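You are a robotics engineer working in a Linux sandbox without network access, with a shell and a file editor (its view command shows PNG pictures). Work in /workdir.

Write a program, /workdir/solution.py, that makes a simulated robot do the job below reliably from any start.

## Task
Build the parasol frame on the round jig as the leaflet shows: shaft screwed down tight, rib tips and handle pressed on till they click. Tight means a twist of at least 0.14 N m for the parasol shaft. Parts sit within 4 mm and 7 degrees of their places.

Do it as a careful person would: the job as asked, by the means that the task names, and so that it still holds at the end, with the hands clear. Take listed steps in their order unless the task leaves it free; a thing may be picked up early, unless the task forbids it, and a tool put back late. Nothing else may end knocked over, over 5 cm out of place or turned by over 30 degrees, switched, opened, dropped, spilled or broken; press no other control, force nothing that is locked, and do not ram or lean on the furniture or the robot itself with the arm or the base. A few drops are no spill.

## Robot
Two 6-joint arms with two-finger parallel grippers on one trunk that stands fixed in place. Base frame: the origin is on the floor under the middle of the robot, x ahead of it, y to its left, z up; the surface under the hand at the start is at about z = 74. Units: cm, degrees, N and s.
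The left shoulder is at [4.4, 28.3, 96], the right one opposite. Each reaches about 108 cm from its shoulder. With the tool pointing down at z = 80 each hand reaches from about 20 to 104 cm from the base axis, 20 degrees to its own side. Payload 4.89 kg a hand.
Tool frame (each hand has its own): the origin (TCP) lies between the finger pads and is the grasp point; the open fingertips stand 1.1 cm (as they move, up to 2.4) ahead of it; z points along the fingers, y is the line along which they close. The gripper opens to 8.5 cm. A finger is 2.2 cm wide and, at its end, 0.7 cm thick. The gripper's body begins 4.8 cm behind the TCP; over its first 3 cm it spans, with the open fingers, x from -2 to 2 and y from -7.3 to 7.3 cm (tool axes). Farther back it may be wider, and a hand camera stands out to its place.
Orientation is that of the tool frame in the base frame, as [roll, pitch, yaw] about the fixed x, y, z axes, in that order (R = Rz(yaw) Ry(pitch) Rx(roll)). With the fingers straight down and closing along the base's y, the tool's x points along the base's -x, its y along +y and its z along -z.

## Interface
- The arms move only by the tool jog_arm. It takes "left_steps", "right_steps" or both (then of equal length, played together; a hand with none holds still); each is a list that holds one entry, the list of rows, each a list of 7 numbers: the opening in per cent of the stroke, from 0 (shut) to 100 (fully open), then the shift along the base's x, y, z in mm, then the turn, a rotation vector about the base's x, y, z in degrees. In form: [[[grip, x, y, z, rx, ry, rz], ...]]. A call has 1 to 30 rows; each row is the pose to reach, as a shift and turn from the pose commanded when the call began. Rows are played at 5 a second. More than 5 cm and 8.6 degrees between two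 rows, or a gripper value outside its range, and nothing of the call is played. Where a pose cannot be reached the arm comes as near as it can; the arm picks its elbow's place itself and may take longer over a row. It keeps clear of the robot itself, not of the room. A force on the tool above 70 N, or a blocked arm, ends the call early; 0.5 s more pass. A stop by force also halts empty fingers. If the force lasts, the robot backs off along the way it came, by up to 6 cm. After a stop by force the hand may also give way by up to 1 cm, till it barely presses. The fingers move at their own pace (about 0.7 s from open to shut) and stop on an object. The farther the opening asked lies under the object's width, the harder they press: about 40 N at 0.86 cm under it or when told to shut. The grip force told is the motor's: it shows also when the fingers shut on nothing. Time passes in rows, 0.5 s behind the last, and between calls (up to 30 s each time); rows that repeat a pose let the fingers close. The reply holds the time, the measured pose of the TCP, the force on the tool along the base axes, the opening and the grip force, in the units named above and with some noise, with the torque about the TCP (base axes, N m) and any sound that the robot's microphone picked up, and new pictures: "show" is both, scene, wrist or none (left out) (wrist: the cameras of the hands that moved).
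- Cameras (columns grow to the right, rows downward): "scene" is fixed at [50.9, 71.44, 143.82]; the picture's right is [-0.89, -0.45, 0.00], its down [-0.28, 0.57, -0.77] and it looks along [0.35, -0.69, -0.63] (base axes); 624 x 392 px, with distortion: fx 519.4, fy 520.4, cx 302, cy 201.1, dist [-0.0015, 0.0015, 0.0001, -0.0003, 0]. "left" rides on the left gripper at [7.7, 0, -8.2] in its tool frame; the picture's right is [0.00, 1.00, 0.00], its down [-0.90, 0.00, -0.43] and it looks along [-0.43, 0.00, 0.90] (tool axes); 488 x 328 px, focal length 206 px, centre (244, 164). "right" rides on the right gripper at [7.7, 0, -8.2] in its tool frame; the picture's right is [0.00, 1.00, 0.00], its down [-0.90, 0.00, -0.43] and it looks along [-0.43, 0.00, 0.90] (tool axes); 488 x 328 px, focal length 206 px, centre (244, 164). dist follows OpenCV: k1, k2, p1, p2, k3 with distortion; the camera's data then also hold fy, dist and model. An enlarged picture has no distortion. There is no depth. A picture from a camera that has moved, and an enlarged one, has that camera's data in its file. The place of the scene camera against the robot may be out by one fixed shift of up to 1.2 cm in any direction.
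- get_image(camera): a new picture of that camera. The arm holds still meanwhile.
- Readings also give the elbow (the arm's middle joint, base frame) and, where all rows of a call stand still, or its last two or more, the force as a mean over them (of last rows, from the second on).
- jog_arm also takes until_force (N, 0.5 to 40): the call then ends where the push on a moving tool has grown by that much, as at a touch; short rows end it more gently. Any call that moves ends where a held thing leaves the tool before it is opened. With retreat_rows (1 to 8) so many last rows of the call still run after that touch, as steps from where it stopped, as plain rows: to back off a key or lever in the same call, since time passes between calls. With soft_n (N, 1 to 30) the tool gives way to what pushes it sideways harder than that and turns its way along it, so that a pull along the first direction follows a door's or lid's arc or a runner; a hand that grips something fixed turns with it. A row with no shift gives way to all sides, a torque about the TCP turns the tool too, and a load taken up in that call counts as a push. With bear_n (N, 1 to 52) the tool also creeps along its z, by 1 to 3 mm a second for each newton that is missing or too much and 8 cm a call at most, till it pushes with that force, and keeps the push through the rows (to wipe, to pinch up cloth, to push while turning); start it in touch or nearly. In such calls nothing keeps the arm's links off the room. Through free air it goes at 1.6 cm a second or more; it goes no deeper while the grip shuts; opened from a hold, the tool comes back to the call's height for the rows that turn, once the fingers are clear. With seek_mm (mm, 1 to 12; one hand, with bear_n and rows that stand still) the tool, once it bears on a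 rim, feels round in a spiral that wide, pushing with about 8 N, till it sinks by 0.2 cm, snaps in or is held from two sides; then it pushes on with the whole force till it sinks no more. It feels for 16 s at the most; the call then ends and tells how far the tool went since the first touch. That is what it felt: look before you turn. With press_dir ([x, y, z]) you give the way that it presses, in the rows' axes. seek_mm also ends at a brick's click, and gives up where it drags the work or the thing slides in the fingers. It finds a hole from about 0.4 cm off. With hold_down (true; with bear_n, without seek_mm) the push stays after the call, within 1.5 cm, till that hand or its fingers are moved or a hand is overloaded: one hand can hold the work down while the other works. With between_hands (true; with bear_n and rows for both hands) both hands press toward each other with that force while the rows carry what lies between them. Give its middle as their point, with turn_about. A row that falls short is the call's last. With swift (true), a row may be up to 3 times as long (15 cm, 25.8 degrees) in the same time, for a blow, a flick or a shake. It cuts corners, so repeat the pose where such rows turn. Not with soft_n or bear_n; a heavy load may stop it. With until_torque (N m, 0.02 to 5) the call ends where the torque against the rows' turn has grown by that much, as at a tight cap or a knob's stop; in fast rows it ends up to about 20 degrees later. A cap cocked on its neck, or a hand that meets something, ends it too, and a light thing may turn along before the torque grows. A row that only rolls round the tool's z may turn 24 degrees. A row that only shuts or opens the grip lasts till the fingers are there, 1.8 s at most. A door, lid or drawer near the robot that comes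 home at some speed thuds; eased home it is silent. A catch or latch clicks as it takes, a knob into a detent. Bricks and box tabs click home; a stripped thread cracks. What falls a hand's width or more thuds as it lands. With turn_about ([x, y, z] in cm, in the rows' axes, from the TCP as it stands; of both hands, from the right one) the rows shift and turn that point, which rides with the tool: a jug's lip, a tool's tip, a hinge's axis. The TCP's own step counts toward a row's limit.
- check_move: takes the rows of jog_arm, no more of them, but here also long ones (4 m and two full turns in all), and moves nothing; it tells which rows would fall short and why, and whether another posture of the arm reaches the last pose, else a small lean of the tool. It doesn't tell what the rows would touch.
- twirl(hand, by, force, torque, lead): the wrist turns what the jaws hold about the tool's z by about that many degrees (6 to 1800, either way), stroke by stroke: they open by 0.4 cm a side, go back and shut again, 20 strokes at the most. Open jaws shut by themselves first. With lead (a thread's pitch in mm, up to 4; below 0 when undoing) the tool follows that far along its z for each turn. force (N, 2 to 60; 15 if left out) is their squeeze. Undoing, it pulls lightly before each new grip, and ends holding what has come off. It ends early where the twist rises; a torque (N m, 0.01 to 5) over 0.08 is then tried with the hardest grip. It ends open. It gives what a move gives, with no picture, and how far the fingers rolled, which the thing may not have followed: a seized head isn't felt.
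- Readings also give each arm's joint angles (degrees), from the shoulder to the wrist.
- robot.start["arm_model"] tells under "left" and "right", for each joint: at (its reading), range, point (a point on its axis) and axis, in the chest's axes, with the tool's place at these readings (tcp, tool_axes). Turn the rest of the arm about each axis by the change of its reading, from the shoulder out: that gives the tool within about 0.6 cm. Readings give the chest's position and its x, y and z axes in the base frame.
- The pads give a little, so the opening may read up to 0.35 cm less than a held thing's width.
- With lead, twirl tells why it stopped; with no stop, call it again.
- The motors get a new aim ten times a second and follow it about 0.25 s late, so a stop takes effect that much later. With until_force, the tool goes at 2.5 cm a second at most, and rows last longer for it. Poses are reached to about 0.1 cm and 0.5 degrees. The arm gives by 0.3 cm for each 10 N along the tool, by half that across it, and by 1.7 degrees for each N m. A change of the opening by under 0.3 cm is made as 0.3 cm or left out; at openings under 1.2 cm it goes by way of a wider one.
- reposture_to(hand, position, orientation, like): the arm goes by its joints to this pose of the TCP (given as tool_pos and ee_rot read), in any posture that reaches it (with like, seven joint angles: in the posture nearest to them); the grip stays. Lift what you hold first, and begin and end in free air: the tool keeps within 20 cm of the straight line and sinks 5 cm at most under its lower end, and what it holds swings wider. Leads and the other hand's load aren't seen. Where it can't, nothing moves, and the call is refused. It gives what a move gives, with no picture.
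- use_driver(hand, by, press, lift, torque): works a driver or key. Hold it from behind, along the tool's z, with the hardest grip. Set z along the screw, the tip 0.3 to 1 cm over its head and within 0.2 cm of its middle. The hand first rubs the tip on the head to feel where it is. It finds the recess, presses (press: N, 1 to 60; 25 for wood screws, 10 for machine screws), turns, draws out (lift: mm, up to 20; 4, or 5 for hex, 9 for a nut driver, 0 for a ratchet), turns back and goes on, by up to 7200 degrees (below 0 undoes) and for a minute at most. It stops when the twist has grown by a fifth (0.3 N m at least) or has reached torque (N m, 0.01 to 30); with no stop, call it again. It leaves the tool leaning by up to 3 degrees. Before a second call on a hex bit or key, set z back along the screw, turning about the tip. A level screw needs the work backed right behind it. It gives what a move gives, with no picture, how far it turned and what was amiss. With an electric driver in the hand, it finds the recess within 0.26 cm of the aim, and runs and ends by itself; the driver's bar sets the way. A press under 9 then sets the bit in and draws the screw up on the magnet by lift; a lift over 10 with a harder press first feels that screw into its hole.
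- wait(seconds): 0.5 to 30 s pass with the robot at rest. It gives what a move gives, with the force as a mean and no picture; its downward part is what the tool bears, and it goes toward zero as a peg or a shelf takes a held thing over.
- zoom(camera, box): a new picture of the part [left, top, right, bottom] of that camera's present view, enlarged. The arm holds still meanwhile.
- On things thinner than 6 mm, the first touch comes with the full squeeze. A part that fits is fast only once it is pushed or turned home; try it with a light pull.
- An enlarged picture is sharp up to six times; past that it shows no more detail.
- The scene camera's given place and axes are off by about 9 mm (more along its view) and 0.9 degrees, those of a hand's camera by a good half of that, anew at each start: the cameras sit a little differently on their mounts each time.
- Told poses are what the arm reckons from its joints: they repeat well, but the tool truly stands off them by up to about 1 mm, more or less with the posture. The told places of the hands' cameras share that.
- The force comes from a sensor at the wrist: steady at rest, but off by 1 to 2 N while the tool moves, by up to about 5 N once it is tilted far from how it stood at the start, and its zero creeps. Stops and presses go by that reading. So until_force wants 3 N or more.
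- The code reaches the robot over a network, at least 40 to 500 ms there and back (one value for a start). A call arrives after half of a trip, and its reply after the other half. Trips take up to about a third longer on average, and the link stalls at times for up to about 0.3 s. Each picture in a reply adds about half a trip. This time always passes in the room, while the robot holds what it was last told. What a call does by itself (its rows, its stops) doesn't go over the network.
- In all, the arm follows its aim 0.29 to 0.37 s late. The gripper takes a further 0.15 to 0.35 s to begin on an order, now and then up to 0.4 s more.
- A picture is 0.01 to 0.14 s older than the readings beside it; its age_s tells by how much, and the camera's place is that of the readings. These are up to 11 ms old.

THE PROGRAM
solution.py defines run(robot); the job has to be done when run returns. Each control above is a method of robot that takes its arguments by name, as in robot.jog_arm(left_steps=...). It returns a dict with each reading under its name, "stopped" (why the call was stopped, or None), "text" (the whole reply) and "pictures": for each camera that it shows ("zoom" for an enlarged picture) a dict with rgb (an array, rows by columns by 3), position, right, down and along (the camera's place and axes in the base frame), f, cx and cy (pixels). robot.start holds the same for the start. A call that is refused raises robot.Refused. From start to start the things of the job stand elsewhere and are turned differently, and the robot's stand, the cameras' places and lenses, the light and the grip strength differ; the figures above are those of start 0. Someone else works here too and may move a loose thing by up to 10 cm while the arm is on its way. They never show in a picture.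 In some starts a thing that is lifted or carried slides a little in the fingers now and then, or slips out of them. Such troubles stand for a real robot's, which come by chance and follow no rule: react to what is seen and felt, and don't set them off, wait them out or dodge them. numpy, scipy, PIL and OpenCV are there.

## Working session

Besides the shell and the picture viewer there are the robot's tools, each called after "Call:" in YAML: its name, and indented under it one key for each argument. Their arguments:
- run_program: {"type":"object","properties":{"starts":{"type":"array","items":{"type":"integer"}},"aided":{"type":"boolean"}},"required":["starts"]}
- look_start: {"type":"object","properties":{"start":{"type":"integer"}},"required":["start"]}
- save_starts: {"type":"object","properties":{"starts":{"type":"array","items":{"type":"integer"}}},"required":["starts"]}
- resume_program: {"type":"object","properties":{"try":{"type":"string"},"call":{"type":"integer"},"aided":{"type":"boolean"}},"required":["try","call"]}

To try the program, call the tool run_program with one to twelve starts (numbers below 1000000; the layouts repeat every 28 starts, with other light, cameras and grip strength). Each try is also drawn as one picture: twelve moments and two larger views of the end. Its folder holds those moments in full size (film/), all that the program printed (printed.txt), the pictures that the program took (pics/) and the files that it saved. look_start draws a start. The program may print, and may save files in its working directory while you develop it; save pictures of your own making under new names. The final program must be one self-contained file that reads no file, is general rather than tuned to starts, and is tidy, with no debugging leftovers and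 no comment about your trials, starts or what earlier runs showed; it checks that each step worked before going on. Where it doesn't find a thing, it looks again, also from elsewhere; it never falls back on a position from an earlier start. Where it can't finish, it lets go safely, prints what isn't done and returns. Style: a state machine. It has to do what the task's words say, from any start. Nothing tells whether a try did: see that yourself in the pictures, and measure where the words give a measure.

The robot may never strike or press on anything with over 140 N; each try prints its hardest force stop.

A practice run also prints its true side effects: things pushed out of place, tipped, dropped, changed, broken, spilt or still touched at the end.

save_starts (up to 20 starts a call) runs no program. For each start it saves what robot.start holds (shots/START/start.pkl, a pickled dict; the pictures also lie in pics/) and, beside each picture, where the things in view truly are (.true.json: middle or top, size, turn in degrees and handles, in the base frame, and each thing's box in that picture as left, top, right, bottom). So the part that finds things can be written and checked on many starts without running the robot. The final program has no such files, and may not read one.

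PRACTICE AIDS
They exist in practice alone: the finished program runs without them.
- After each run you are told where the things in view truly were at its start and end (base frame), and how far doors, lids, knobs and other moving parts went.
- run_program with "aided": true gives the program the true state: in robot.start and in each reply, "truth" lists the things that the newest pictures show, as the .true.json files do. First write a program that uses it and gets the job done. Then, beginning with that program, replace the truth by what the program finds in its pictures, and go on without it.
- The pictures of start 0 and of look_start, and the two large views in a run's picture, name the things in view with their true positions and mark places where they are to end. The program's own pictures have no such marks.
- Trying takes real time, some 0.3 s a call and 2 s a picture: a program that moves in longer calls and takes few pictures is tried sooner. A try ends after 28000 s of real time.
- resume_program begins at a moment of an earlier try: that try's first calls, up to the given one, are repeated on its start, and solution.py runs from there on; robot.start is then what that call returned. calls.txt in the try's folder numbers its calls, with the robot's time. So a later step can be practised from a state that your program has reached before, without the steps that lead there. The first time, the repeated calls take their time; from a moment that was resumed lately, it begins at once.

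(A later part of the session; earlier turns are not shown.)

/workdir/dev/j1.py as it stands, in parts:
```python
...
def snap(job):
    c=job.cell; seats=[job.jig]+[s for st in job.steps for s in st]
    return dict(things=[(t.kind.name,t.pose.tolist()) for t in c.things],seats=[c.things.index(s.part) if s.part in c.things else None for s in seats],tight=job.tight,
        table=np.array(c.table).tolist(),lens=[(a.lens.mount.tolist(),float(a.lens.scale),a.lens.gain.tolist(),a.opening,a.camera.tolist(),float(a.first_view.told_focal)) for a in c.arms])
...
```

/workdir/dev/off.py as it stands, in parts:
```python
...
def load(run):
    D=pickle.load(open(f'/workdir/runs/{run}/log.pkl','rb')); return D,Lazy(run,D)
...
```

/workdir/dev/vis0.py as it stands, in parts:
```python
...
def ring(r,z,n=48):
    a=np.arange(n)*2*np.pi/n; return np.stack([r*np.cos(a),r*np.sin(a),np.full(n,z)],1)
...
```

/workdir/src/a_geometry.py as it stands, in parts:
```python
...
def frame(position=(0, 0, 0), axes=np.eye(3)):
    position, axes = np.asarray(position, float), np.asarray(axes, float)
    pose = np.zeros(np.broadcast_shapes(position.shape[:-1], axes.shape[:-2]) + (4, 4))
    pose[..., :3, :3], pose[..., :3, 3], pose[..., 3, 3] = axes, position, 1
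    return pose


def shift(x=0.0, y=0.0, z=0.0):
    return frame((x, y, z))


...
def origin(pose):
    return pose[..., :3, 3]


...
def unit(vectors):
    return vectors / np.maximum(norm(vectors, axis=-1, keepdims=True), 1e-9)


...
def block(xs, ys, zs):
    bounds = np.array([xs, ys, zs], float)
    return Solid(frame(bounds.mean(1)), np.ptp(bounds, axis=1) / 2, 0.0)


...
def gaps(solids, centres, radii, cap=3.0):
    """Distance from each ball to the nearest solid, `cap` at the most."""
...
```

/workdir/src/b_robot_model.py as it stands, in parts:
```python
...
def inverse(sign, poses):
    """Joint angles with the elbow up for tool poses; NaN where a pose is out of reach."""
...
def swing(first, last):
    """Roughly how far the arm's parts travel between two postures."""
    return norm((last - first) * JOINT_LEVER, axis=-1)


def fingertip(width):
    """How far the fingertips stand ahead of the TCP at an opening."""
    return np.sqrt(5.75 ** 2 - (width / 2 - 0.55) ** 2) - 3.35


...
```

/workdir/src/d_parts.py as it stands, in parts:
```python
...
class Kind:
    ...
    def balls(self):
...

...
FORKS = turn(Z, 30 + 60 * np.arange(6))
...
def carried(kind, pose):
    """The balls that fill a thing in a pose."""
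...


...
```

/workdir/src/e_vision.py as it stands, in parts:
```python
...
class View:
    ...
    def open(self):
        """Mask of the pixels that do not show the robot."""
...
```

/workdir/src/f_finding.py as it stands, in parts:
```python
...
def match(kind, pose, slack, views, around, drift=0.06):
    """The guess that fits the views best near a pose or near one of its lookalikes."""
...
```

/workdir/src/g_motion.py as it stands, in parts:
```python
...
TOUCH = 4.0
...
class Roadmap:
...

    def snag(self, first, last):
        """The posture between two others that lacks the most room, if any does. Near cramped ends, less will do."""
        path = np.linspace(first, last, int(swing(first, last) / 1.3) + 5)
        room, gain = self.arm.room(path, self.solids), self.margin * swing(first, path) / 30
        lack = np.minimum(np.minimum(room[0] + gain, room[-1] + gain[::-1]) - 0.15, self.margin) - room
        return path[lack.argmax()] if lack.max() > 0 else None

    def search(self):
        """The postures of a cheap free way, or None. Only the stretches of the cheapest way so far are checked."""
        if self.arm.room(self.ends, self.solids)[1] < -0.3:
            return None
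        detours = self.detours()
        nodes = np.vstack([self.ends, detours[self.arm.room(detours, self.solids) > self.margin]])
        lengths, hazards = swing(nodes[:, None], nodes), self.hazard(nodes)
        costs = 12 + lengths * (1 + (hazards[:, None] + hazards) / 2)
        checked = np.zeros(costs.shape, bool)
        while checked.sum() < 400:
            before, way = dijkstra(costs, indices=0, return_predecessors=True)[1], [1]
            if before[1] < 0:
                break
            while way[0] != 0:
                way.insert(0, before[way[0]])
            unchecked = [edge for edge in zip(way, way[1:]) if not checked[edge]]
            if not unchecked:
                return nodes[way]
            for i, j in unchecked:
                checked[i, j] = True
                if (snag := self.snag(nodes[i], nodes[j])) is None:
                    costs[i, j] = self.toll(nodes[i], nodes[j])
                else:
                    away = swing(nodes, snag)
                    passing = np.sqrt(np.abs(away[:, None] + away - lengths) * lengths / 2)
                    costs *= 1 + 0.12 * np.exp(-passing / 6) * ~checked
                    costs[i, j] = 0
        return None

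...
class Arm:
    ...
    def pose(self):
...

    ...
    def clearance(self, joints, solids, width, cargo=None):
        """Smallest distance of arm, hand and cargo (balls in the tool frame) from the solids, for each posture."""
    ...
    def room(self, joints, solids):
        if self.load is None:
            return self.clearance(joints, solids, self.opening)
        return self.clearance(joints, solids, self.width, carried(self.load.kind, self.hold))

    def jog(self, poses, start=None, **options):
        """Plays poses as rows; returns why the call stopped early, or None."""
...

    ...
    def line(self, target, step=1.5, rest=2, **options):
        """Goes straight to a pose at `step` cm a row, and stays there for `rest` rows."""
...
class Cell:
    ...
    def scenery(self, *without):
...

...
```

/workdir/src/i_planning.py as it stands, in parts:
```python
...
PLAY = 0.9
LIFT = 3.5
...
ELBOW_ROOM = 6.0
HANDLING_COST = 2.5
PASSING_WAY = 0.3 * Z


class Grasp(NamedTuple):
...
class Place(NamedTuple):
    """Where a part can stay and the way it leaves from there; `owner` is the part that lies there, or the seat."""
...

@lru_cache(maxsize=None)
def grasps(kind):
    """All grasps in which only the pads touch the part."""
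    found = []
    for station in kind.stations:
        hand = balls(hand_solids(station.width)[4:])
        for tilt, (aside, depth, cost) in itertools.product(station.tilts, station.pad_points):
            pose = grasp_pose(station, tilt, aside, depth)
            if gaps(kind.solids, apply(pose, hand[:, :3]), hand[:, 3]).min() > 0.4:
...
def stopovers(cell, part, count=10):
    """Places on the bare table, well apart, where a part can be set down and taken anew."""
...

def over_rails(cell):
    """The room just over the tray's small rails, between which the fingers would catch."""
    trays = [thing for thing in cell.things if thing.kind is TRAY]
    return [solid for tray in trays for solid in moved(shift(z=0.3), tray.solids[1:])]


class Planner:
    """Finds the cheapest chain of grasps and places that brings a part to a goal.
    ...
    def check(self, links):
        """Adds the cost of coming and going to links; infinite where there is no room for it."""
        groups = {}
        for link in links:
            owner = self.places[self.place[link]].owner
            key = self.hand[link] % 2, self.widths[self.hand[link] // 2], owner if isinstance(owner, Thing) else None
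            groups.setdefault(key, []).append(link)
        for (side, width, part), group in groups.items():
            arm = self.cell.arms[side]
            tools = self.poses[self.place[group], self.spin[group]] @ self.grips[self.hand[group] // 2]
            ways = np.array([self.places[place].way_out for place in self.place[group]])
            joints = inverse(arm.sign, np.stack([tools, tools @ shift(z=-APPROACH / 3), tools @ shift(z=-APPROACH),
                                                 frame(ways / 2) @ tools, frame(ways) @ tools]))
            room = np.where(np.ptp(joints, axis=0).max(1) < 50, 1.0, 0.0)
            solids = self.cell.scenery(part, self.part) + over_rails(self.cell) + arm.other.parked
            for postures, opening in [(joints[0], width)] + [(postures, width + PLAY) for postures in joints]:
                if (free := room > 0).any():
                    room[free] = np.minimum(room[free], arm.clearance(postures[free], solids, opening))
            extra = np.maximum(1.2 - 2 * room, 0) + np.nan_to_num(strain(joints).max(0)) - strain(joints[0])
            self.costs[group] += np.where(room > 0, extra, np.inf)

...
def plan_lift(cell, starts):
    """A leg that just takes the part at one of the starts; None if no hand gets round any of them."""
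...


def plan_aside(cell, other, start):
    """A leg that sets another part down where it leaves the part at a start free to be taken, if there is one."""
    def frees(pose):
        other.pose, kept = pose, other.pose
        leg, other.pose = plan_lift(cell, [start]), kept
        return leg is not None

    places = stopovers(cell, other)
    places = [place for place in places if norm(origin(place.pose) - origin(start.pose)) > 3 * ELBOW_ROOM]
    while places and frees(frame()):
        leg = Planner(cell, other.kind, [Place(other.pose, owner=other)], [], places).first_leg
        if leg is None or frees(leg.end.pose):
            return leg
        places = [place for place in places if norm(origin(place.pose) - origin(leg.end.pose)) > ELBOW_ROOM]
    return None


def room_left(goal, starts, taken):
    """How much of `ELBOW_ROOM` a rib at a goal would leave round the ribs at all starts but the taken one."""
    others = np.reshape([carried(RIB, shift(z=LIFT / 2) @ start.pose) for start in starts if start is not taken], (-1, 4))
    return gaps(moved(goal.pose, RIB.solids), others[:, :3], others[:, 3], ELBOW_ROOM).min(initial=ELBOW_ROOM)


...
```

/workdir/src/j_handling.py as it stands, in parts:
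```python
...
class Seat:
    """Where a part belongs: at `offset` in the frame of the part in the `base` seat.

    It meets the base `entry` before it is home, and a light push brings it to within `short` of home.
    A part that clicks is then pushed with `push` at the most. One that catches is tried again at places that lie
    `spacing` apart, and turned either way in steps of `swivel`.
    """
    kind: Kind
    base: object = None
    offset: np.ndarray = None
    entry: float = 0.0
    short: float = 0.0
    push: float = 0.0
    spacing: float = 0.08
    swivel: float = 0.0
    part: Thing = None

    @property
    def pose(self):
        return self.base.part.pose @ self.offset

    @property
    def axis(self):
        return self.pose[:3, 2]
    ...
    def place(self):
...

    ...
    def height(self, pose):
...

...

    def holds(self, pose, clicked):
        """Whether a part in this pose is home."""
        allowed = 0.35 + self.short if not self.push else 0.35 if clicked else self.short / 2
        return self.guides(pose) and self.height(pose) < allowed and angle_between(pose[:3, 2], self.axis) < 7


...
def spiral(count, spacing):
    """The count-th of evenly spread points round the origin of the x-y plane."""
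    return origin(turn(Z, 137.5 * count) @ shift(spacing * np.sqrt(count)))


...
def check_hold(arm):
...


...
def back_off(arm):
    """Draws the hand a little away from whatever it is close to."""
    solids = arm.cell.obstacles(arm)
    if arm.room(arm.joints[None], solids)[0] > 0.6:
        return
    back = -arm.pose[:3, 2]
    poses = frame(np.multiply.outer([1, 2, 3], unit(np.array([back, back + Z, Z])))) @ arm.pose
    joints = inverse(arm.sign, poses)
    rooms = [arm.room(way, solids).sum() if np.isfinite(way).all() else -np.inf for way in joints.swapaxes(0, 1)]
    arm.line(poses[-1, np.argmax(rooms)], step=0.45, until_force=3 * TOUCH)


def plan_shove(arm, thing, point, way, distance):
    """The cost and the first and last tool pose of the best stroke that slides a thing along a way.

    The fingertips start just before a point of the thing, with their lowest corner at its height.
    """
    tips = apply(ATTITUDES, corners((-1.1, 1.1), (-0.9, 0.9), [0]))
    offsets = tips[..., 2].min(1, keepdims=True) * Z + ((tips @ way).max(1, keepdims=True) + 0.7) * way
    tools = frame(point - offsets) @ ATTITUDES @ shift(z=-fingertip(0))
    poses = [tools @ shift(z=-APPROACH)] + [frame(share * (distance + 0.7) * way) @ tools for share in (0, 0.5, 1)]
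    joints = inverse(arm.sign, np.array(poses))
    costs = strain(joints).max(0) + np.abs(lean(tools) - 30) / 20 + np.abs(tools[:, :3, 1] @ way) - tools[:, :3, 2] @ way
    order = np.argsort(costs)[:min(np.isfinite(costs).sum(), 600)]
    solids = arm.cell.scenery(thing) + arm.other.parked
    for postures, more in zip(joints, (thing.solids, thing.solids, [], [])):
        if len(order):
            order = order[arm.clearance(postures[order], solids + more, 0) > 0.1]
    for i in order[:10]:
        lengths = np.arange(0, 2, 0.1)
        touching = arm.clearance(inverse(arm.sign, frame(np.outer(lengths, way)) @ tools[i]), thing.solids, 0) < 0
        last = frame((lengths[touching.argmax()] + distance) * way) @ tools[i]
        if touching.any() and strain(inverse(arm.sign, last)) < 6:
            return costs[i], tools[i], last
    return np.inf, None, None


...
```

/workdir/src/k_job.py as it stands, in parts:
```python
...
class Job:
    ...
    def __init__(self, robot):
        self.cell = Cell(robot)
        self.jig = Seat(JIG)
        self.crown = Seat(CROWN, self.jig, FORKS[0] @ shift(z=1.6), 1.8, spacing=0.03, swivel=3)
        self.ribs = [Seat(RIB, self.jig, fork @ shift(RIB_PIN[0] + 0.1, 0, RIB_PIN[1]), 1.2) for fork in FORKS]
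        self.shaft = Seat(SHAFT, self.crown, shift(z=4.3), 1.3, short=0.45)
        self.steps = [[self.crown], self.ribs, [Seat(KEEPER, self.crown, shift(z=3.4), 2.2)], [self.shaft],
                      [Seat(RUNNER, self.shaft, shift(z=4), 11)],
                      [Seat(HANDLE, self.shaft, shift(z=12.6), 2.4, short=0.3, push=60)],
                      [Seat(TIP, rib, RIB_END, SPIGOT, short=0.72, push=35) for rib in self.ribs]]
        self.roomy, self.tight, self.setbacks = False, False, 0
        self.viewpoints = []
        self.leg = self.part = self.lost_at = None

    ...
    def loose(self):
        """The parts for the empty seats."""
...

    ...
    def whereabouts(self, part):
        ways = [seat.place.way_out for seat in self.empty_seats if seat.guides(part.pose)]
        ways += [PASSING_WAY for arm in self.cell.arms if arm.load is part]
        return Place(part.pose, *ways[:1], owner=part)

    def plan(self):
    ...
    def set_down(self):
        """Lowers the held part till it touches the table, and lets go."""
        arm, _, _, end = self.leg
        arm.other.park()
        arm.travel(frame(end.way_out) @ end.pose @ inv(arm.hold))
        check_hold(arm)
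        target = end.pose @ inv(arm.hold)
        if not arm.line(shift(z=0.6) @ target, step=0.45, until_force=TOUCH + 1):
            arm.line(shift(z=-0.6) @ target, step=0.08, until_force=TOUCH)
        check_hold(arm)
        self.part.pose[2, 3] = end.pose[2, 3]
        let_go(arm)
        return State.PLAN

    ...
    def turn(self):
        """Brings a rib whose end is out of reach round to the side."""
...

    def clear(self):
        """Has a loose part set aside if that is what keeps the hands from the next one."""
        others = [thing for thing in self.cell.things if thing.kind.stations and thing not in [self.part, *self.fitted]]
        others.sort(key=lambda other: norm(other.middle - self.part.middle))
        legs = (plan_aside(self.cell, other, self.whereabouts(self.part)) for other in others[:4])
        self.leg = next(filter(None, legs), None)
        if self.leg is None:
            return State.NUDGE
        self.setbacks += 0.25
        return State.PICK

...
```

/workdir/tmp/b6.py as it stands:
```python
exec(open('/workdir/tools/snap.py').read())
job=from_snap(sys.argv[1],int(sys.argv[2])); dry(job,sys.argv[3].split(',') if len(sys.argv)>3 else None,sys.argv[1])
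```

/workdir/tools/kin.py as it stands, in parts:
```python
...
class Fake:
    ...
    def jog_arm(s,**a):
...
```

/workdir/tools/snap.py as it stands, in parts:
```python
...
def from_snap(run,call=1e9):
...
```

```bash
cd /workdir && for s in 45 47; do L=$(grep -n "rib does not go" runs/025_start$s/trace.txt | head -1 | cut -d: -f1); A=$(head -$L runs/025_start$s/trace.txt | grep -n " leg " | tail -1 | cut -d: -f1); tail -n +$A runs/025_start$s/trace.txt | awk '/^CHECK/{exit} /leg|stopped in row|hold d|!!|^SET_DOWN|fit crown/{print}' | sed 's/  */ /g; s/,//g; s/ w 0.[0-9]* [0-9.]* stop.*//; s/ [rl] [0-9]* uf//; s/ M \[[^]]*\]//; s/fit crown sup//; s/\([ -\[]\)0\./\1./g' | cut -c1-100 | awk '{printf "%s%s",$0,(NR%3?" |":"\n")}'; echo; echo; done
```

```text
 leg left rib w .4 c 0 lean 2.0 2.0 [84.97 36.32 75.41] [82.25 -5.8 77.85] | hold d [-.02 -.01 .15 -.05 2.02 .04] |  .87 seen .81 d [-.02 .01 .03 -.06 -.22 .16]
 hold d [ .01 .03 -.02 -.03 .46 -.02] | 183 [82.25 -1.09 8.95] F [-.2 -2.0 2.5] | 187 [82.29 -9.94 81.53] F [-.4 -1.7 1.8]
 190 [82.14 -1.09 8.96] F [.1 -2.0 1.9] |  .93 seen .77 d [ . . -. .08 -.04 .41] | hold d [ .12 -.06 -. .02 -.2 .11]
 198 [82.45 -1.0 81.5] F [-.6 -1.5 2.5] | 202 [82.26 -9.78 81.5] F [-.6 -1.3 1.5] | 205 [82.14 -1.09 8.93] F [.0 -1.6 1.6]
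  .83 seen .89 d [ . .02 .01 -.07 -.04 .07] | hold d [ . -.01 -.01 -.02 .12 -.05] | 211 [82.44 -9.82 81.54] F [-.6 -1.2 1.4]
 !! the rib does not go in | hold d [ . .03 -.01 -.05 -.07 -.08] | hold d [ . -. -.01 -.07 -.12 .06]
  .82 seen .90 d [ .01 .01 -. .14 .19 -.18] | hold d [-. -. .03 .01 .23 -.01] | 229 [87.37 -6.98 81.51] F [.4 -.9 2.5]
 233 [87.16 -7.02 81.52] F [-.2 -.5 2.1] | 236 [87.53 -7.02 8.98] F [.0 -1.7 2.9] |  .91 seen 1.18 d [-. . -.01 .1 .05 .24]
 hold d [-.01 .01 .05 -.02 .12 -.06] | 242 [87.14 -6.78 81.52] F [.1 -1.3 2.4] | 245 [87.42 -7.1 81.12] F [1.3 -.7 1.9]
 248 [87.51 -6.87 81.11] F [.2 -1.8 1.3] |  .85 seen .88 d [-.02 -.02 .01 .19 -.01 -.16] | hold d [ .01 .01 -.01 -.01 .19 -. ]
 254 [87.01 -6.96 81.53] F [-.1 -1.3 2.3] | !! the rib does not go in | hold d [ .01 .02 -.03 -.05 -.35 . ]
 hold d [ . -.01 . -.07 .05 -.02] |  .89 seen .84 d [-. -. . .04 -.11 .1 ] | hold d [ . -. -.01 -.01 -.01 .09]
 270 [82.23 -9.89 81.5] F [.0 -2.0 1.5] | 273 [82.15 -1.14 8.36] F [-.6 -1.4 2.0] |

 leg right rib w .4 c 0 lean .0 .0 [68.11 7.7 75.36] [ 85.7 -14.9 77.81] | hold d [-. -. .01 -.08 .31 .04] |  .48 seen .51 d [ . -.02 .01 . -. -.74]
 hold d [-. -.01 .02 .01 .33 -.07] | 163 [81.53 -17.34 8.84] F [-.2 .5 1.7] | 168 [81.59 -17.35 8.85] F [.1 .4 .9]
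 171 [81.52 -17.25 8.82] F [.3 .3 1.2] |  .65 seen .49 d [ .02 -.02 .01 -.06 .04 -.43] | hold d [ .07 .01 -.03 -.04 -.19 .06]
 177 [81.57 -17.36 8.82] F [.2 .0 .6] | 180 [81.74 -17.19 8.83] F [-.1 -.4 .9] | 183 [81.47 -17.3 8.86] F [-.2 .0 .8]
  .54 seen .59 d [ .01 -.02 .01 -.23 . -.65] | hold d [ . .01 .01 -.06 .13 -.02] | 189 [81.67 -17.32 8.82] F [-.2 .6 .9]
 !! the rib does not go in | hold d [ . . -.02 -.02 -.22 -.03] | hold d [-. . .02 -.09 .29 -. ]
  .74 seen .58 d [-. . -. -.14 -.16 . ] | hold d [-. -. .03 -.02 .19 -.04] | 207 [87.24 -2.47 8.87] F [.1 -.5 1.1]
 210 [87.14 -2.4 8.94] F [.3 -.2 1.0] | 215 [87.32 -2.75 81.45] F [.0 -.4 1.4] |  .77 seen .66 d [ . -. . -.07 -.06 -.55]
 hold d [ .37 -.01 . -.1 -.72 .02] | 222 [87.4 -19.91 81.4] F [-.4 -.3 .6] | 227 [87.18 -2.23 8.87] F [1.5 .3 -.2]
 230 [87.42 -2.22 8.99] F [-3.3 .3 1.2] |  .74 seen .56 d [-.01 . .01 -.13 -.12 .76] | hold d [-. . . -.03 .16 .03]
 236 [87.04 -19.9 81.4] F [.1 -.6 1.6] | !! the rib does not go in | hold d [ . . -.01 -.04 -.02 -.05]
 hold d [ . .01 -.02 -.06 -.25 .02] |  .83 seen .69 d [-.01 -.01 .01 .04 .18 .15] | hold d [-. .03 . -.05 .08 .01]
 252 [81.94 -1.87 8.24] F [.2 -.2 .6] |
```

```bash
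cd /workdir && cat src/e_vision.py | sed -n 95,204p
```

```text
    facing *= np.sign(((facing @ view.pose[:3, :2]) * outward).sum(1))[:, None]
    return points[free], facing[free]


def find_edges(view, material, points, facing, reach):
    """How far outward of each outline point the material ends, in cm; NaN where no such edge is within reach."""
    pixels = view.pixels(points)
    way = 100 * (view.pixels(points + 0.01 * facing) - pixels)
    step = max(0.5 / np.median(norm(way, axis=1)), reach / 30)
    count = int(np.ceil(reach / step))
    offsets = step * np.arange(-count - 9, count + 10)
    grid = (pixels[:, None] + offsets[:, None] * way[:, None]).astype(np.float32)
    colours = cv2.remap(view.rgb, grid[..., 0], grid[..., 1], cv2.INTER_LINEAR, borderMode=cv2.BORDER_REPLICATE)
    at, rows = np.arange(9, len(offsets) - 9), np.arange(len(points))
    contrast = norm(colours[:, at + 2] - colours[:, at - 2], axis=2)
    if material is mirror:
        ending = ramp(contrast, 3, 13)
    else:
        alike = likeness(material, colours)
        faint = ramp(contrast, 70, 30) if material is black else ramp(contrast, 150, 80)
        beyond = np.minimum(alike[:, at + 4], alike[:, at + 9]) * faint
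        ending = np.maximum(alike[:, at - 3], alike[:, at - 6]) * (1 - beyond)
    best = (ending * (contrast + 10) * (1 - 0.5 * np.abs(offsets[at]) / (count * step))).argmax(1)
    window = colours[rows[:, None], at[best, None] + np.arange(-6, 7)]
    inner, outer = window[:, :2].mean(1, keepdims=True), window[:, -2:].mean(1, keepdims=True)
    share = ((window - outer) * (inner - outer)).sum(2) / (((inner - outer) ** 2).sum(2) + 1e-6)
    found = offsets[at[best]] + step * (np.clip(share, -0.2, 1.2).sum(1) - 6.5)
    return np.where(ending[rows, best] > 0.4, found, np.nan)


@dataclass(eq=False)
class Guess:
    """A pose to be refined. `slack` is how far it may shift along and turn about the axes of `pivot`."""
    kind: Kind
    pose: np.ndarray
    slack: tuple
    pivot: np.ndarray = None
    around: list = field(default_factory=list)
    support: float = 0.0
    seen: float = 0.0

    def __post_init__(self):
        if self.pivot is None:
            self.pivot = frame(apply(self.pose, self.kind.middle))
        if self.kind.symmetry == ROUND:
            self.slack = self.slack * np.r_[1, 1, 1, 1 - (self.pose[:3, 2] @ self.pivot[:3, :3]) ** 2]

    @property
    def rating(self):
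        return self.support * min(self.seen, 1)

    def edges(self, view, drift, reach):
        """Visible outline points, their directions and distances to edges, and the visible share of the outline."""
        found, total = [(np.zeros((0, 3)), np.zeros((0, 3)), np.zeros(0))], 1e-6
        eye = origin(view.pose)
        for material, pieces in self.kind.shapes.items():
            points, facing = outline(pieces, frame(drift) @ self.pose, view, self.kind.detail)
            total += len(points)
            toward = unit(eye - points)
            visible = view.within(view.pixels(points))
            if visible.any():
                visible &= ~hidden(self.around, eye, points + 0.3 * toward)
                visible &= ~hidden(view.robot, eye - 4 * toward, points - (15 if material is black else 0) * toward, 0.05)
            if visible.any():
                points, facing = points[visible], facing[visible]
                found.append((points, facing, find_edges(view, material, points, facing, reach)))
        points, facing, offsets = map(np.concatenate, zip(*found))
        return points, facing, offsets, len(points) / total


def leverage(pivot, points, facing):
    """How far outline points move outward for each cm and degree of motion in the pivot's axes."""
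    return np.hstack([facing @ pivot[:3, :3], np.radians(np.cross(points - origin(pivot), facing) @ pivot[:3, :3])])


def refine(guesses, views, reach, drift=0.05, lens=None):
    """Moves the guesses till their outlines meet the edges in the views, and rates how well they do.

    Each camera may stand off its told place by about `drift`. If a lens is given, it is corrected as well.
    """
    slack = np.r_[np.ravel([guess.slack for guess in guesses]), [drift] * 3 * len(views), [0.6] * 6, 0.01] + 1e-5
    state, first_view = np.zeros(len(slack)), 6 * len(guesses)
    for span in np.geomspace(reach, min(reach, 0.15), 4 if reach > 0.3 else 2):
        blocks = []
        for (i, guess), (j, view) in itertools.product(enumerate(guesses), enumerate(views)):
            place = slice(first_view + 3 * j, first_view + 3 * j + 3)
            points, facing, offsets, seen = guess.edges(view, state[place], span)
            points, facing, found = points[offsets == offsets], facing[offsets == offsets], offsets[offsets == offsets]
            rows = np.zeros((len(found), len(slack)))
            rows[:, 6 * i:6 * i + 6], rows[:, place] = leverage(guess.pivot, points, facing), facing
            if lens:
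                rows[:, -7:-1] = -leverage(view.pose, points, facing)
                rows[:, -1] = -(facing @ view.pose[:3, 2]) * apply(inv(view.pose), points)[:, 2]
            blocks.append((rows, found, view.grain(points), np.full(len(found), seen / max(len(offsets), 1)),
                           np.full(len(found), i), [(i, seen)]))
        rows, offsets, blur, shares, owners, seen = map(np.concatenate, zip(*blocks))
        step, noise = np.zeros(len(slack)), 0.025 + 0.4 * blur
        for spread in span / np.array([2, 3, 5, 8, 12]):
            weights = 30 * shares / noise ** 2 / (1 + ((offsets - rows @ step) / np.maximum(spread, noise)) ** 2) ** 1.5
            step = np.linalg.solve(rows.T * weights @ rows + np.diag(slack ** -2.0),
                                   rows.T @ (weights * offsets) - state / slack ** 2)
        state += step
        met = shares * ramp(np.abs(offsets - rows @ step) / noise, 4, 0.5)
        for i, guess in enumerate(guesses):
            motion = guess.pivot @ twist(step[6 * i:6 * i + 6]) @ inv(guess.pivot)
            guess.pose, guess.pivot = motion @ guess.pose, motion @ guess.pivot
            guess.seen = seen[seen[:, 0] == i, 1].sum()
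            guess.support = met[owners == i].sum() / max(guess.seen, 0.12)
        if lens:
            lens.mount, lens.scale = lens.mount @ twist(step[-7:-1]), lens.scale * (1 + step[-1])
```

```bash
cd /workdir && tools/tr 025_start51 128 133 | grep -v "fit " | cut -c1-90; cat > solution.py <<'E'
import numpy as np, re
def run(robot):
    r=robot.start; g=100*4.2/8.5
    def pos(): return np.array(r['right_tool_pos'])
    def go(p,n,**k):
        nonlocal r
        d=10*(np.array(p)-pos()); r=robot.jog_arm(right_steps=[[[g,*(d*min(1,(i+1)/n)),0,0,0] for i in range(n+2)]],**k)
    def red():
        im=robot.get_image(camera='right')['pictures']['right']['rgb'].astype(int); m=(im[...,0]>1.8*im[...,1])&(im[...,0]>60); m[:120]=0; m[:,:150]=0; m[:,340:]=0
        return np.argwhere(m).mean(0).round(1),m.sum()
    P=pos(); print(P,red())
    for off,bear,w in [((0,0),8,3),((.15,0),8,3),((-.15,.1),8,3),((0,-.2),5,3),((.1,.2),5,3),((-.25,-.1),5,4),((0.05,0.05),5,2)]:
        Q=P+[*off,0]; go(Q,3); go(Q-[0,0,2.8],23,until_force=5); a=pos()-P
        if a[2]>-1.5:
            t=r['t']; r=robot.jog_arm(right_steps=[[[g,0,0,0,0,0,0]]*3],bear_n=bear,seek_mm=w)
            print(off,bear,a.round(2),'->',(pos()-P).round(2),r['right_wrist_force'],r['right_ee_rot'],round(r['t']-t),r['stopped'],{k:v for k,v in r.items() if not re.match('left|right|chest|t$|text|pictures|stopped',k)})
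        else: print(off,'in',a.round(2))
        go([*pos()[:2],P[2]],6); print('  ',red())
E
```

```text
 128 r 11 uf [82.36 -4.5 81.5] F [.5 .8 1.2] w 5.16 39.7
 129 zoom right pic 53
 130 l 20 [63.68 -1.27 86.73] F [.2 -4.5 1.1] w 1.48 .1
 131 zoom left pic 54
 hold d [ .01 .03 .03 .01 -.1 .09]
 132 r 24 uf [82.37 -4.45 79.83] F [-.6 1.0 1.6] w 5.16 39.8 stopped in row 18 (right hand
 133 r 6 uf [82.49 -4.52 81.41] F [.1 .8 .6] w 5.16 39.3
```

Call:
resume_program:
  try: "025_start51"
  call: 131

```text
start 51: the program ran to its end; ended at 488 s after 34 calls; force stops 0; side effects: pf crown is still touched; picture: runs/026_start51/film.png
truly, at the start (base frame, cm): red crown middle [84.2, -54.0, 76.8], turned -86.0 degrees; parasol rib middle [85.6, 31.0, 78.2], turned -8.0 degrees; parasol rib middle [85.2, 28.0, 78.2], turned -8.0 degrees; parasol rib middle [84.8, 24.9, 78.2], turned -8.0 degrees; parasol rib middle [84.4, 21.8, 78.2], turned -8.0 degrees; parasol rib middle [83.9, 18.8, 78.2], turned -8.0 degrees; parasol rib middle [83.5, 15.7, 78.2], turned -8.0 degrees; keeper disc middle [82.1, -46.7, 74.4], turned 164.0 degrees; red runner middle [89.0, -17.6, 75.6], turned 19.0 degrees; red rib tip middle [69.9, -33.8, 75.2], turned -89.0 degrees; red rib tip middle [70.0, -36.9, 75.2], turned -89.0 degrees; red rib tip middle [70.1, -40.0, 75.2], turned -89.0 degrees; red rib tip middle [70.1, -43.1, 75.2], turned -89.0 degrees; red rib tip middle [70.2, -46.2, 75.2], turned -89.0 degrees; red rib tip middle [70.2, -49.3, 75.2], turned -89.0 degrees; parasol shaft middle [94.8, -37.9, 81.9], turned -90.0 degrees
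truly, at the end (base frame, cm): red crown middle [82.1, -3.8, 80.9], turned 90.0 degrees; parasol rib middle [85.6, 31.0, 78.2], turned -8.0 degrees; parasol rib middle [85.2, 28.0, 78.2], turned -8.0 degrees; parasol rib middle [84.8, 24.9, 78.2], turned -8.0 degrees; parasol rib middle [84.4, 21.8, 78.2], turned -8.0 degrees; parasol rib middle [83.9, 18.8, 78.2], turned -8.0 degrees; parasol rib middle [83.5, 15.7, 78.2], turned -8.0 degrees; keeper disc middle [82.1, -46.7, 74.4], turned 164.0 degrees; red runner middle [89.0, -17.6, 75.6], turned 19.0 degrees; red rib tip middle [69.9, -33.8, 75.2], turned -89.0 degrees; red rib tip middle [70.0, -36.9, 75.2], turned -89.0 degrees; red rib tip middle [70.1, -40.0, 75.2], turned -89.0 degrees; red rib tip middle [70.1, -43.1, 75.2], turned -89.0 degrees; red rib tip middle [70.2, -46.2, 75.2], turned -89.0 degrees; red rib tip middle [70.2, -49.3, 75.2], turned -89.0 degrees; parasol shaft middle [94.8, -37.9, 81.9], turned -90.0 degrees
[82.37 -4.49 81.51] (array([220.2, 262.3]), np.int64(6475))
(0, 0) in [-0.03  0.   -2.5 ]
   (array([221. , 262.2]), np.int64(7122))
(0.15, 0) 8 [ 0.13  0.02 -0.89] -> [-0.1   0.13 -2.41] [0.8, -0.3, 2.3] [-179.9, -27.5, 98.8] 6 stopped in row 3 (right hand): it sank and bears again, or is held from two sides; the commanded pose is now the measured one {'the right tool went since the first touch': [-0.21, 0.09, -1.52]}
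   (array([220.3, 262. ]), np.int64(7084))
(-0.15, 0.1) in [-0.08  0.11 -2.45]
   (array([219.8, 262.3]), np.int64(6603))
(0, -0.2) 5 [ 0.02 -0.18 -0.72] -> [-0.09  0.13 -2.41] [1.5, 0.1, 1.7] [179.7, -27.5, 99.0] 5 stopped in row 3 (right hand): it sank and bears again, or is held from two sides; the commanded pose is now the measured one {'the right tool went since the first touch': [-0.04, -0.03, -0.63]}
   (array([220.2, 262.1]), np.int64(7024))
(0.1, 0.2) 5 [ 0.04  0.17 -0.93] -> [-0.14  0.18 -2.06] [0.5, 0.8, 2.3] [178.9, -26.5, 99.4] 6 stopped in row 3 (right hand): it sank and bears again, or is held from two sides; the commanded pose is now the measured one {'the right tool went since the first touch': [-0.19, 0.02, -1.17]}
   (array([220.5, 261.7]), np.int64(7149))
(-0.25, -0.1) 5 [-0.23 -0.04 -0.81] -> [-0.14  0.25 -1.86] [0.6, -0.1, 1.7] [178.9, -25.4, 99.7] 3 stopped in row 3 (right hand): it sank and bears again, or is held from two sides; the commanded pose is now the measured one {'the right tool went since the first touch': [0.06, 0.17, -0.93]}
   (array([220.2, 262.2]), np.int64(6843))
(0.05, 0.05) 5 [-0.02  0.07 -0.82] -> [-0.11  0.3  -1.74] [0.2, 0.0, 1.1] [179.5, -24.3, 99.7] 4 stopped in row 3 (right hand): it sank and bears again, or is held from two sides; the commanded pose is now the measured one {'the right tool went since the first touch': [-0.12, 0.06, -0.85]}
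   (array([221.4, 262. ]), np.int64(6926))
```

```bash
cd /workdir && tools/e <<'E'
sub('b_', '''@lru_cache(maxsize=None)
def hand_balls''', '''@lru_cache(maxsize=None)
def throat(width):
    """Balls that fill the room between the fingers, where anything but the held part would be hooked."""
    return balls([block((-0.5, 0.5), (-width / 2 - 0.3, width / 2 + 0.3), (-4.8, fingertip(width) - 1))])


@lru_cache(maxsize=None)
def hand_balls''')
sub('g_', ('''    def snag(self''', '''    def search(self'''), '''    def needed(self, room, gone):
        """The room that is asked for at distances from an end that has so much; near a cramped end, less will do."""
        return np.clip(room - 0.15 + self.margin * gone / 30, np.minimum(room - 0.15 + gone / 8, 0.15), self.margin)

    def snag(self, first, last):
        """The posture between two others that lacks the most room, if any does. A narrow way is gone over twice."""
        for step in (1.3, 0.4):
            path = np.linspace(first, last, int(swing(first, last) / step) + 5)
            room, gone = self.arm.room(path, self.solids), swing(first, path)
            lack = np.minimum(self.needed(room[0], gone), self.needed(room[-1], gone[::-1])) - room
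            if lack.max() > 0:
                return path[lack.argmax()]
            if room.min() > 0.5:
                break
        return None

''', '''        return self.clearance(joints, solids, self.width, carried(self.load.kind, self.hold))
''', '''        cargo = np.vstack([carried(self.load.kind, self.hold), throat(self.station.width)])
        return self.clearance(joints, solids, self.width, cargo)
''')
sub('i_', '''PASSING_WAY = 0.3 * Z
''', '''PASSING_WAY = 0.3 * Z
ESCAPES = unit(np.vstack([Z, ring(1, 1, 12), ring(1, 0.3, 12)]))
''', '''def over_rails(cell):''', '''def free_way(cell, part):
    """The way on which a loose part is lifted: straight up unless something is over it, else rather toward the robot."""
    body = carried(part.kind, part.pose)
    paths = np.multiply.outer(np.linspace(0.4, 1, 6), LIFT * ESCAPES)[:, :, None] + body[:, :3]
    rooms = gaps(cell.scenery(part), paths, body[:, 3], cap=0.6).min((0, 2))
    return LIFT * ESCAPES[np.argmax(rooms + ESCAPES @ [-0.05, 0, 0.3])]


def over_rails(cell):''', '''            for postures, opening in [(joints[0], width)] + [(postures, width + PLAY) for postures in joints]:
                if (free := room > 0).any():
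                    room[free] = np.minimum(room[free], arm.clearance(postures[free], solids, opening))
''', '''            stages = [(joints[0], width), *((postures, width + PLAY) for postures in joints), (joints[-1], width, throat(width))]
            for postures, *hand in stages:
                if (free := room > 0).any():
                    room[free] = np.minimum(room[free], arm.clearance(postures[free], solids, *hand))
''')
sub('k_', '''        return Place(part.pose, *ways[:1], owner=part)
''', '''        return Place(part.pose, ways[0] if ways else free_way(self.cell, part), part)
''', '''1.8, spacing=0.03, swivel=3)''', '''1.8, swivel=2, seek=0.4)''',
'''RIB_PIN[1]), 1.2) for fork in FORKS]''', '''RIB_PIN[1]), 1.2, spacing=(0.1, 0.055, 0))
                     for fork in FORKS]''',
'''        legs = (plan_aside(self.cell, other, self.whereabouts(self.part)) for other in others[:4])
''', '''        legs = (plan_aside(self.cell, self.whereabouts(other), self.whereabouts(self.part)) for other in others[:4])
''')
sub('i_', ('''def plan_aside(''', '''def room_left('''), '''def plan_aside(cell, start, wanted):
    """A leg that sets the part at a start down where it leaves the one at a wanted place free to be taken, if any does."""
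    part = start.owner

    def frees(pose):
        part.pose = pose
        leg, part.pose = plan_lift(cell, [wanted]), start.pose
        return leg is not None

    places = [place for place in stopovers(cell, part) if norm(origin(place.pose - wanted.pose)) > 3 * ELBOW_ROOM]
    while places and frees(frame()):
        leg = Planner(cell, part.kind, [start], [], places).first_leg
        if leg is None or frees(leg.end.pose):
            return leg
        places = [place for place in places if norm(origin(place.pose - leg.end.pose)) > ELBOW_ROOM]
    return None


''')
sub('j_', '''One that catches is tried again at places that lie
    `spacing` apart, and turned either way in steps of `swivel`.
''', '''One that catches feels round as far as `seek`;
    it is tried again at places that lie `spacing` apart, and turned either way in steps of `swivel`.
''', '''    spacing: float = 0.08
    swivel: float = 0.0
''', '''    seek: float = 0.0
    spacing: tuple = (0.08, 0.08, 0)
    swivel: float = 0.0
''', '''    def holds(self, pose, clicked):''', '''    def takes(self, pose):
        """Whether a part in this pose is in as far as a light push should bring it."""
        return self.height(pose) < max(self.short + 0.35, min(self.entry / 3, 0.8))

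    def holds(self, pose, clicked):''', '''    return origin(turn(Z, 137.5 * count) @ shift(spacing * np.sqrt(count)))
''', '''    return origin(turn(Z, 137.5 * count) @ shift(np.sqrt(count))) * spacing
''', '''    check_hold(arm)
    return seat.height(arm.load.pose) < max(seat.short + 0.35, min(seat.entry / 3, 0.8))
''', '''    if seat.seek and arm.gripping and not seat.takes(arm.load.pose):
        arm.jog([arm.pose] * 3, bear_n=2 * TOUCH, seek_mm=10 * seat.seek, press_dir=(-seat.axis).tolist())
    check_hold(arm)
    return seat.takes(arm.load.pose)
''', ('''    back = -arm.pose[:3, 2]
''', '''def plan_shove('''), '''    back = -arm.pose[:3, 2]
    ways = unit(np.vstack([back, back + Z, ESCAPES]))
    poses = frame(ways[:, None] * np.linspace(0.5, 3, 6)[:, None]) @ arm.pose
    rooms = np.array([arm.room(joints, solids) if np.isfinite(joints).all() else np.full(6, -np.inf)
                      for joints in inverse(arm.sign, poses)])
    merits = rooms.mean(1) + 10 * np.minimum(rooms.min(1), 0) + 3 * (np.arange(len(ways)) < 3)
    arm.line(poses[np.argmax(merits), -1], step=0.45, until_force=3 * TOUCH)


''')
E
export OMP_NUM_THREADS=1; timeout 500 python3 tmp/b6.py 025_start46 487 "runner"; timeout 500 python3 tmp/b6.py 023_start16 100000 "keeper disc,shaft"
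cat > tmp/b8.py <<'E'
exec(open('/workdir/tools/snap.py').read())
for d in sorted(glob.glob('/workdir/runs/025_*')):
    job=from_snap(d.split('/')[-1],0); c=job.cell
    print(d[-2:],[(t.kind.name,w) for t in c.things if t.kind.stations and (w:=free_way(c,t))[2]<3.4])
job=from_snap('025_start46',487); print(free_way(job.cell,job.loose[0]))
E
python3 tmp/b8.py
```

```text
The parasol frame is built.
== 025_start46 jig [87.  1.] t=51 cpu=3 nner:r0 50>51 e74 -164
The parasol frame is built.
== 023_start16 jig [82.  1.] t=136 cpu=5 haft:r1 20>20 e46 table | disc:r0 50>50 e80 -106 | haft:r1 20>20 e60 -121
26 [('keeper disc', array([-2.47,  0.  ,  2.47]))]
27 []
42 []
43 []
44 [('crown', array([-2.14, -1.24,  2.47]))]
45 [('keeper disc', array([-2.47,  0.  ,  2.47]))]
46 []
47 []
48 []
49 []
50 []
51 []
[-2.14 -1.24  2.47]
```

```bash
cd /workdir && cat > tmp/all.sh <<'E'
#!/bin/bash
export OMP_NUM_THREADS=1; cd /workdir
(for n in 0 1 2 3 4 5 6 7 8 9 10 11 12 13; do timeout 400 python3 tools/kin.py all $n; done > tmp/k1.txt 2>&1) &
for r in 025_start{42,43,44,45,46,47,48,49,50,51,26,27} 023_start{24,25}; do timeout 400 python3 tmp/b6.py $r 0; done > tmp/k2.txt 2>&1; wait
E
chmod +x tmp/all.sh; sed -i 's/dry(job,/job.roomy=int(sys.argv[2])>0; dry(job,/' tmp/b6.py; nohup tmp/all.sh >/dev/null 2>&1 &
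cd /workdir; for f in runs/02[35]*/trace.txt; do awk -v f=${f:14:2} '/ leg /{leg=$0} /is not where/{w=1; n=split(leg,a,"["); s=a[2]} w&&/found/{print f, s, $0; w=0} w&&/^PLAN/{print f,s,"?"; w=0}' $f; done | sed 's/  */ /g' | cut -c1-120
```

```text
14 68.66 -27.01 74.77] found runner (array([ 68.16, -26.39, 75.56]), 'flat', np.float64(0.0))
17 80.4 -30.05 74. ] found runner (array([ 83.26, -34.63, 75.53]), 'flat', np.float64(0.0))
17 95.95 -9.4 82.89] found rib tip (array([96.9 , -5.94, 74.41]), 'flat', np.float64(89.0))
25 110.47 -37.96 74.49] found leaflet None
26 73.9 -20.8 74.48] found rib tip (array([ 69.71, -26.66, 74.49]), 'flat', np.float64(91.0))
27 69.68 -22.95 73.98] found runner (array([ 65. , -19.23, 75.54]), 'flat', np.float64(0.0))
47 71.45 -49.64 75.3 ] found rib tip (array([ 72.29, -60.55, 75.3 ]), 'flat', np.float64(91.0))
51 72.93 -23.36 74.49] found rib tip (array([ 70.79, -29.13, 74.5 ]), 'flat', np.float64(89.0))
```

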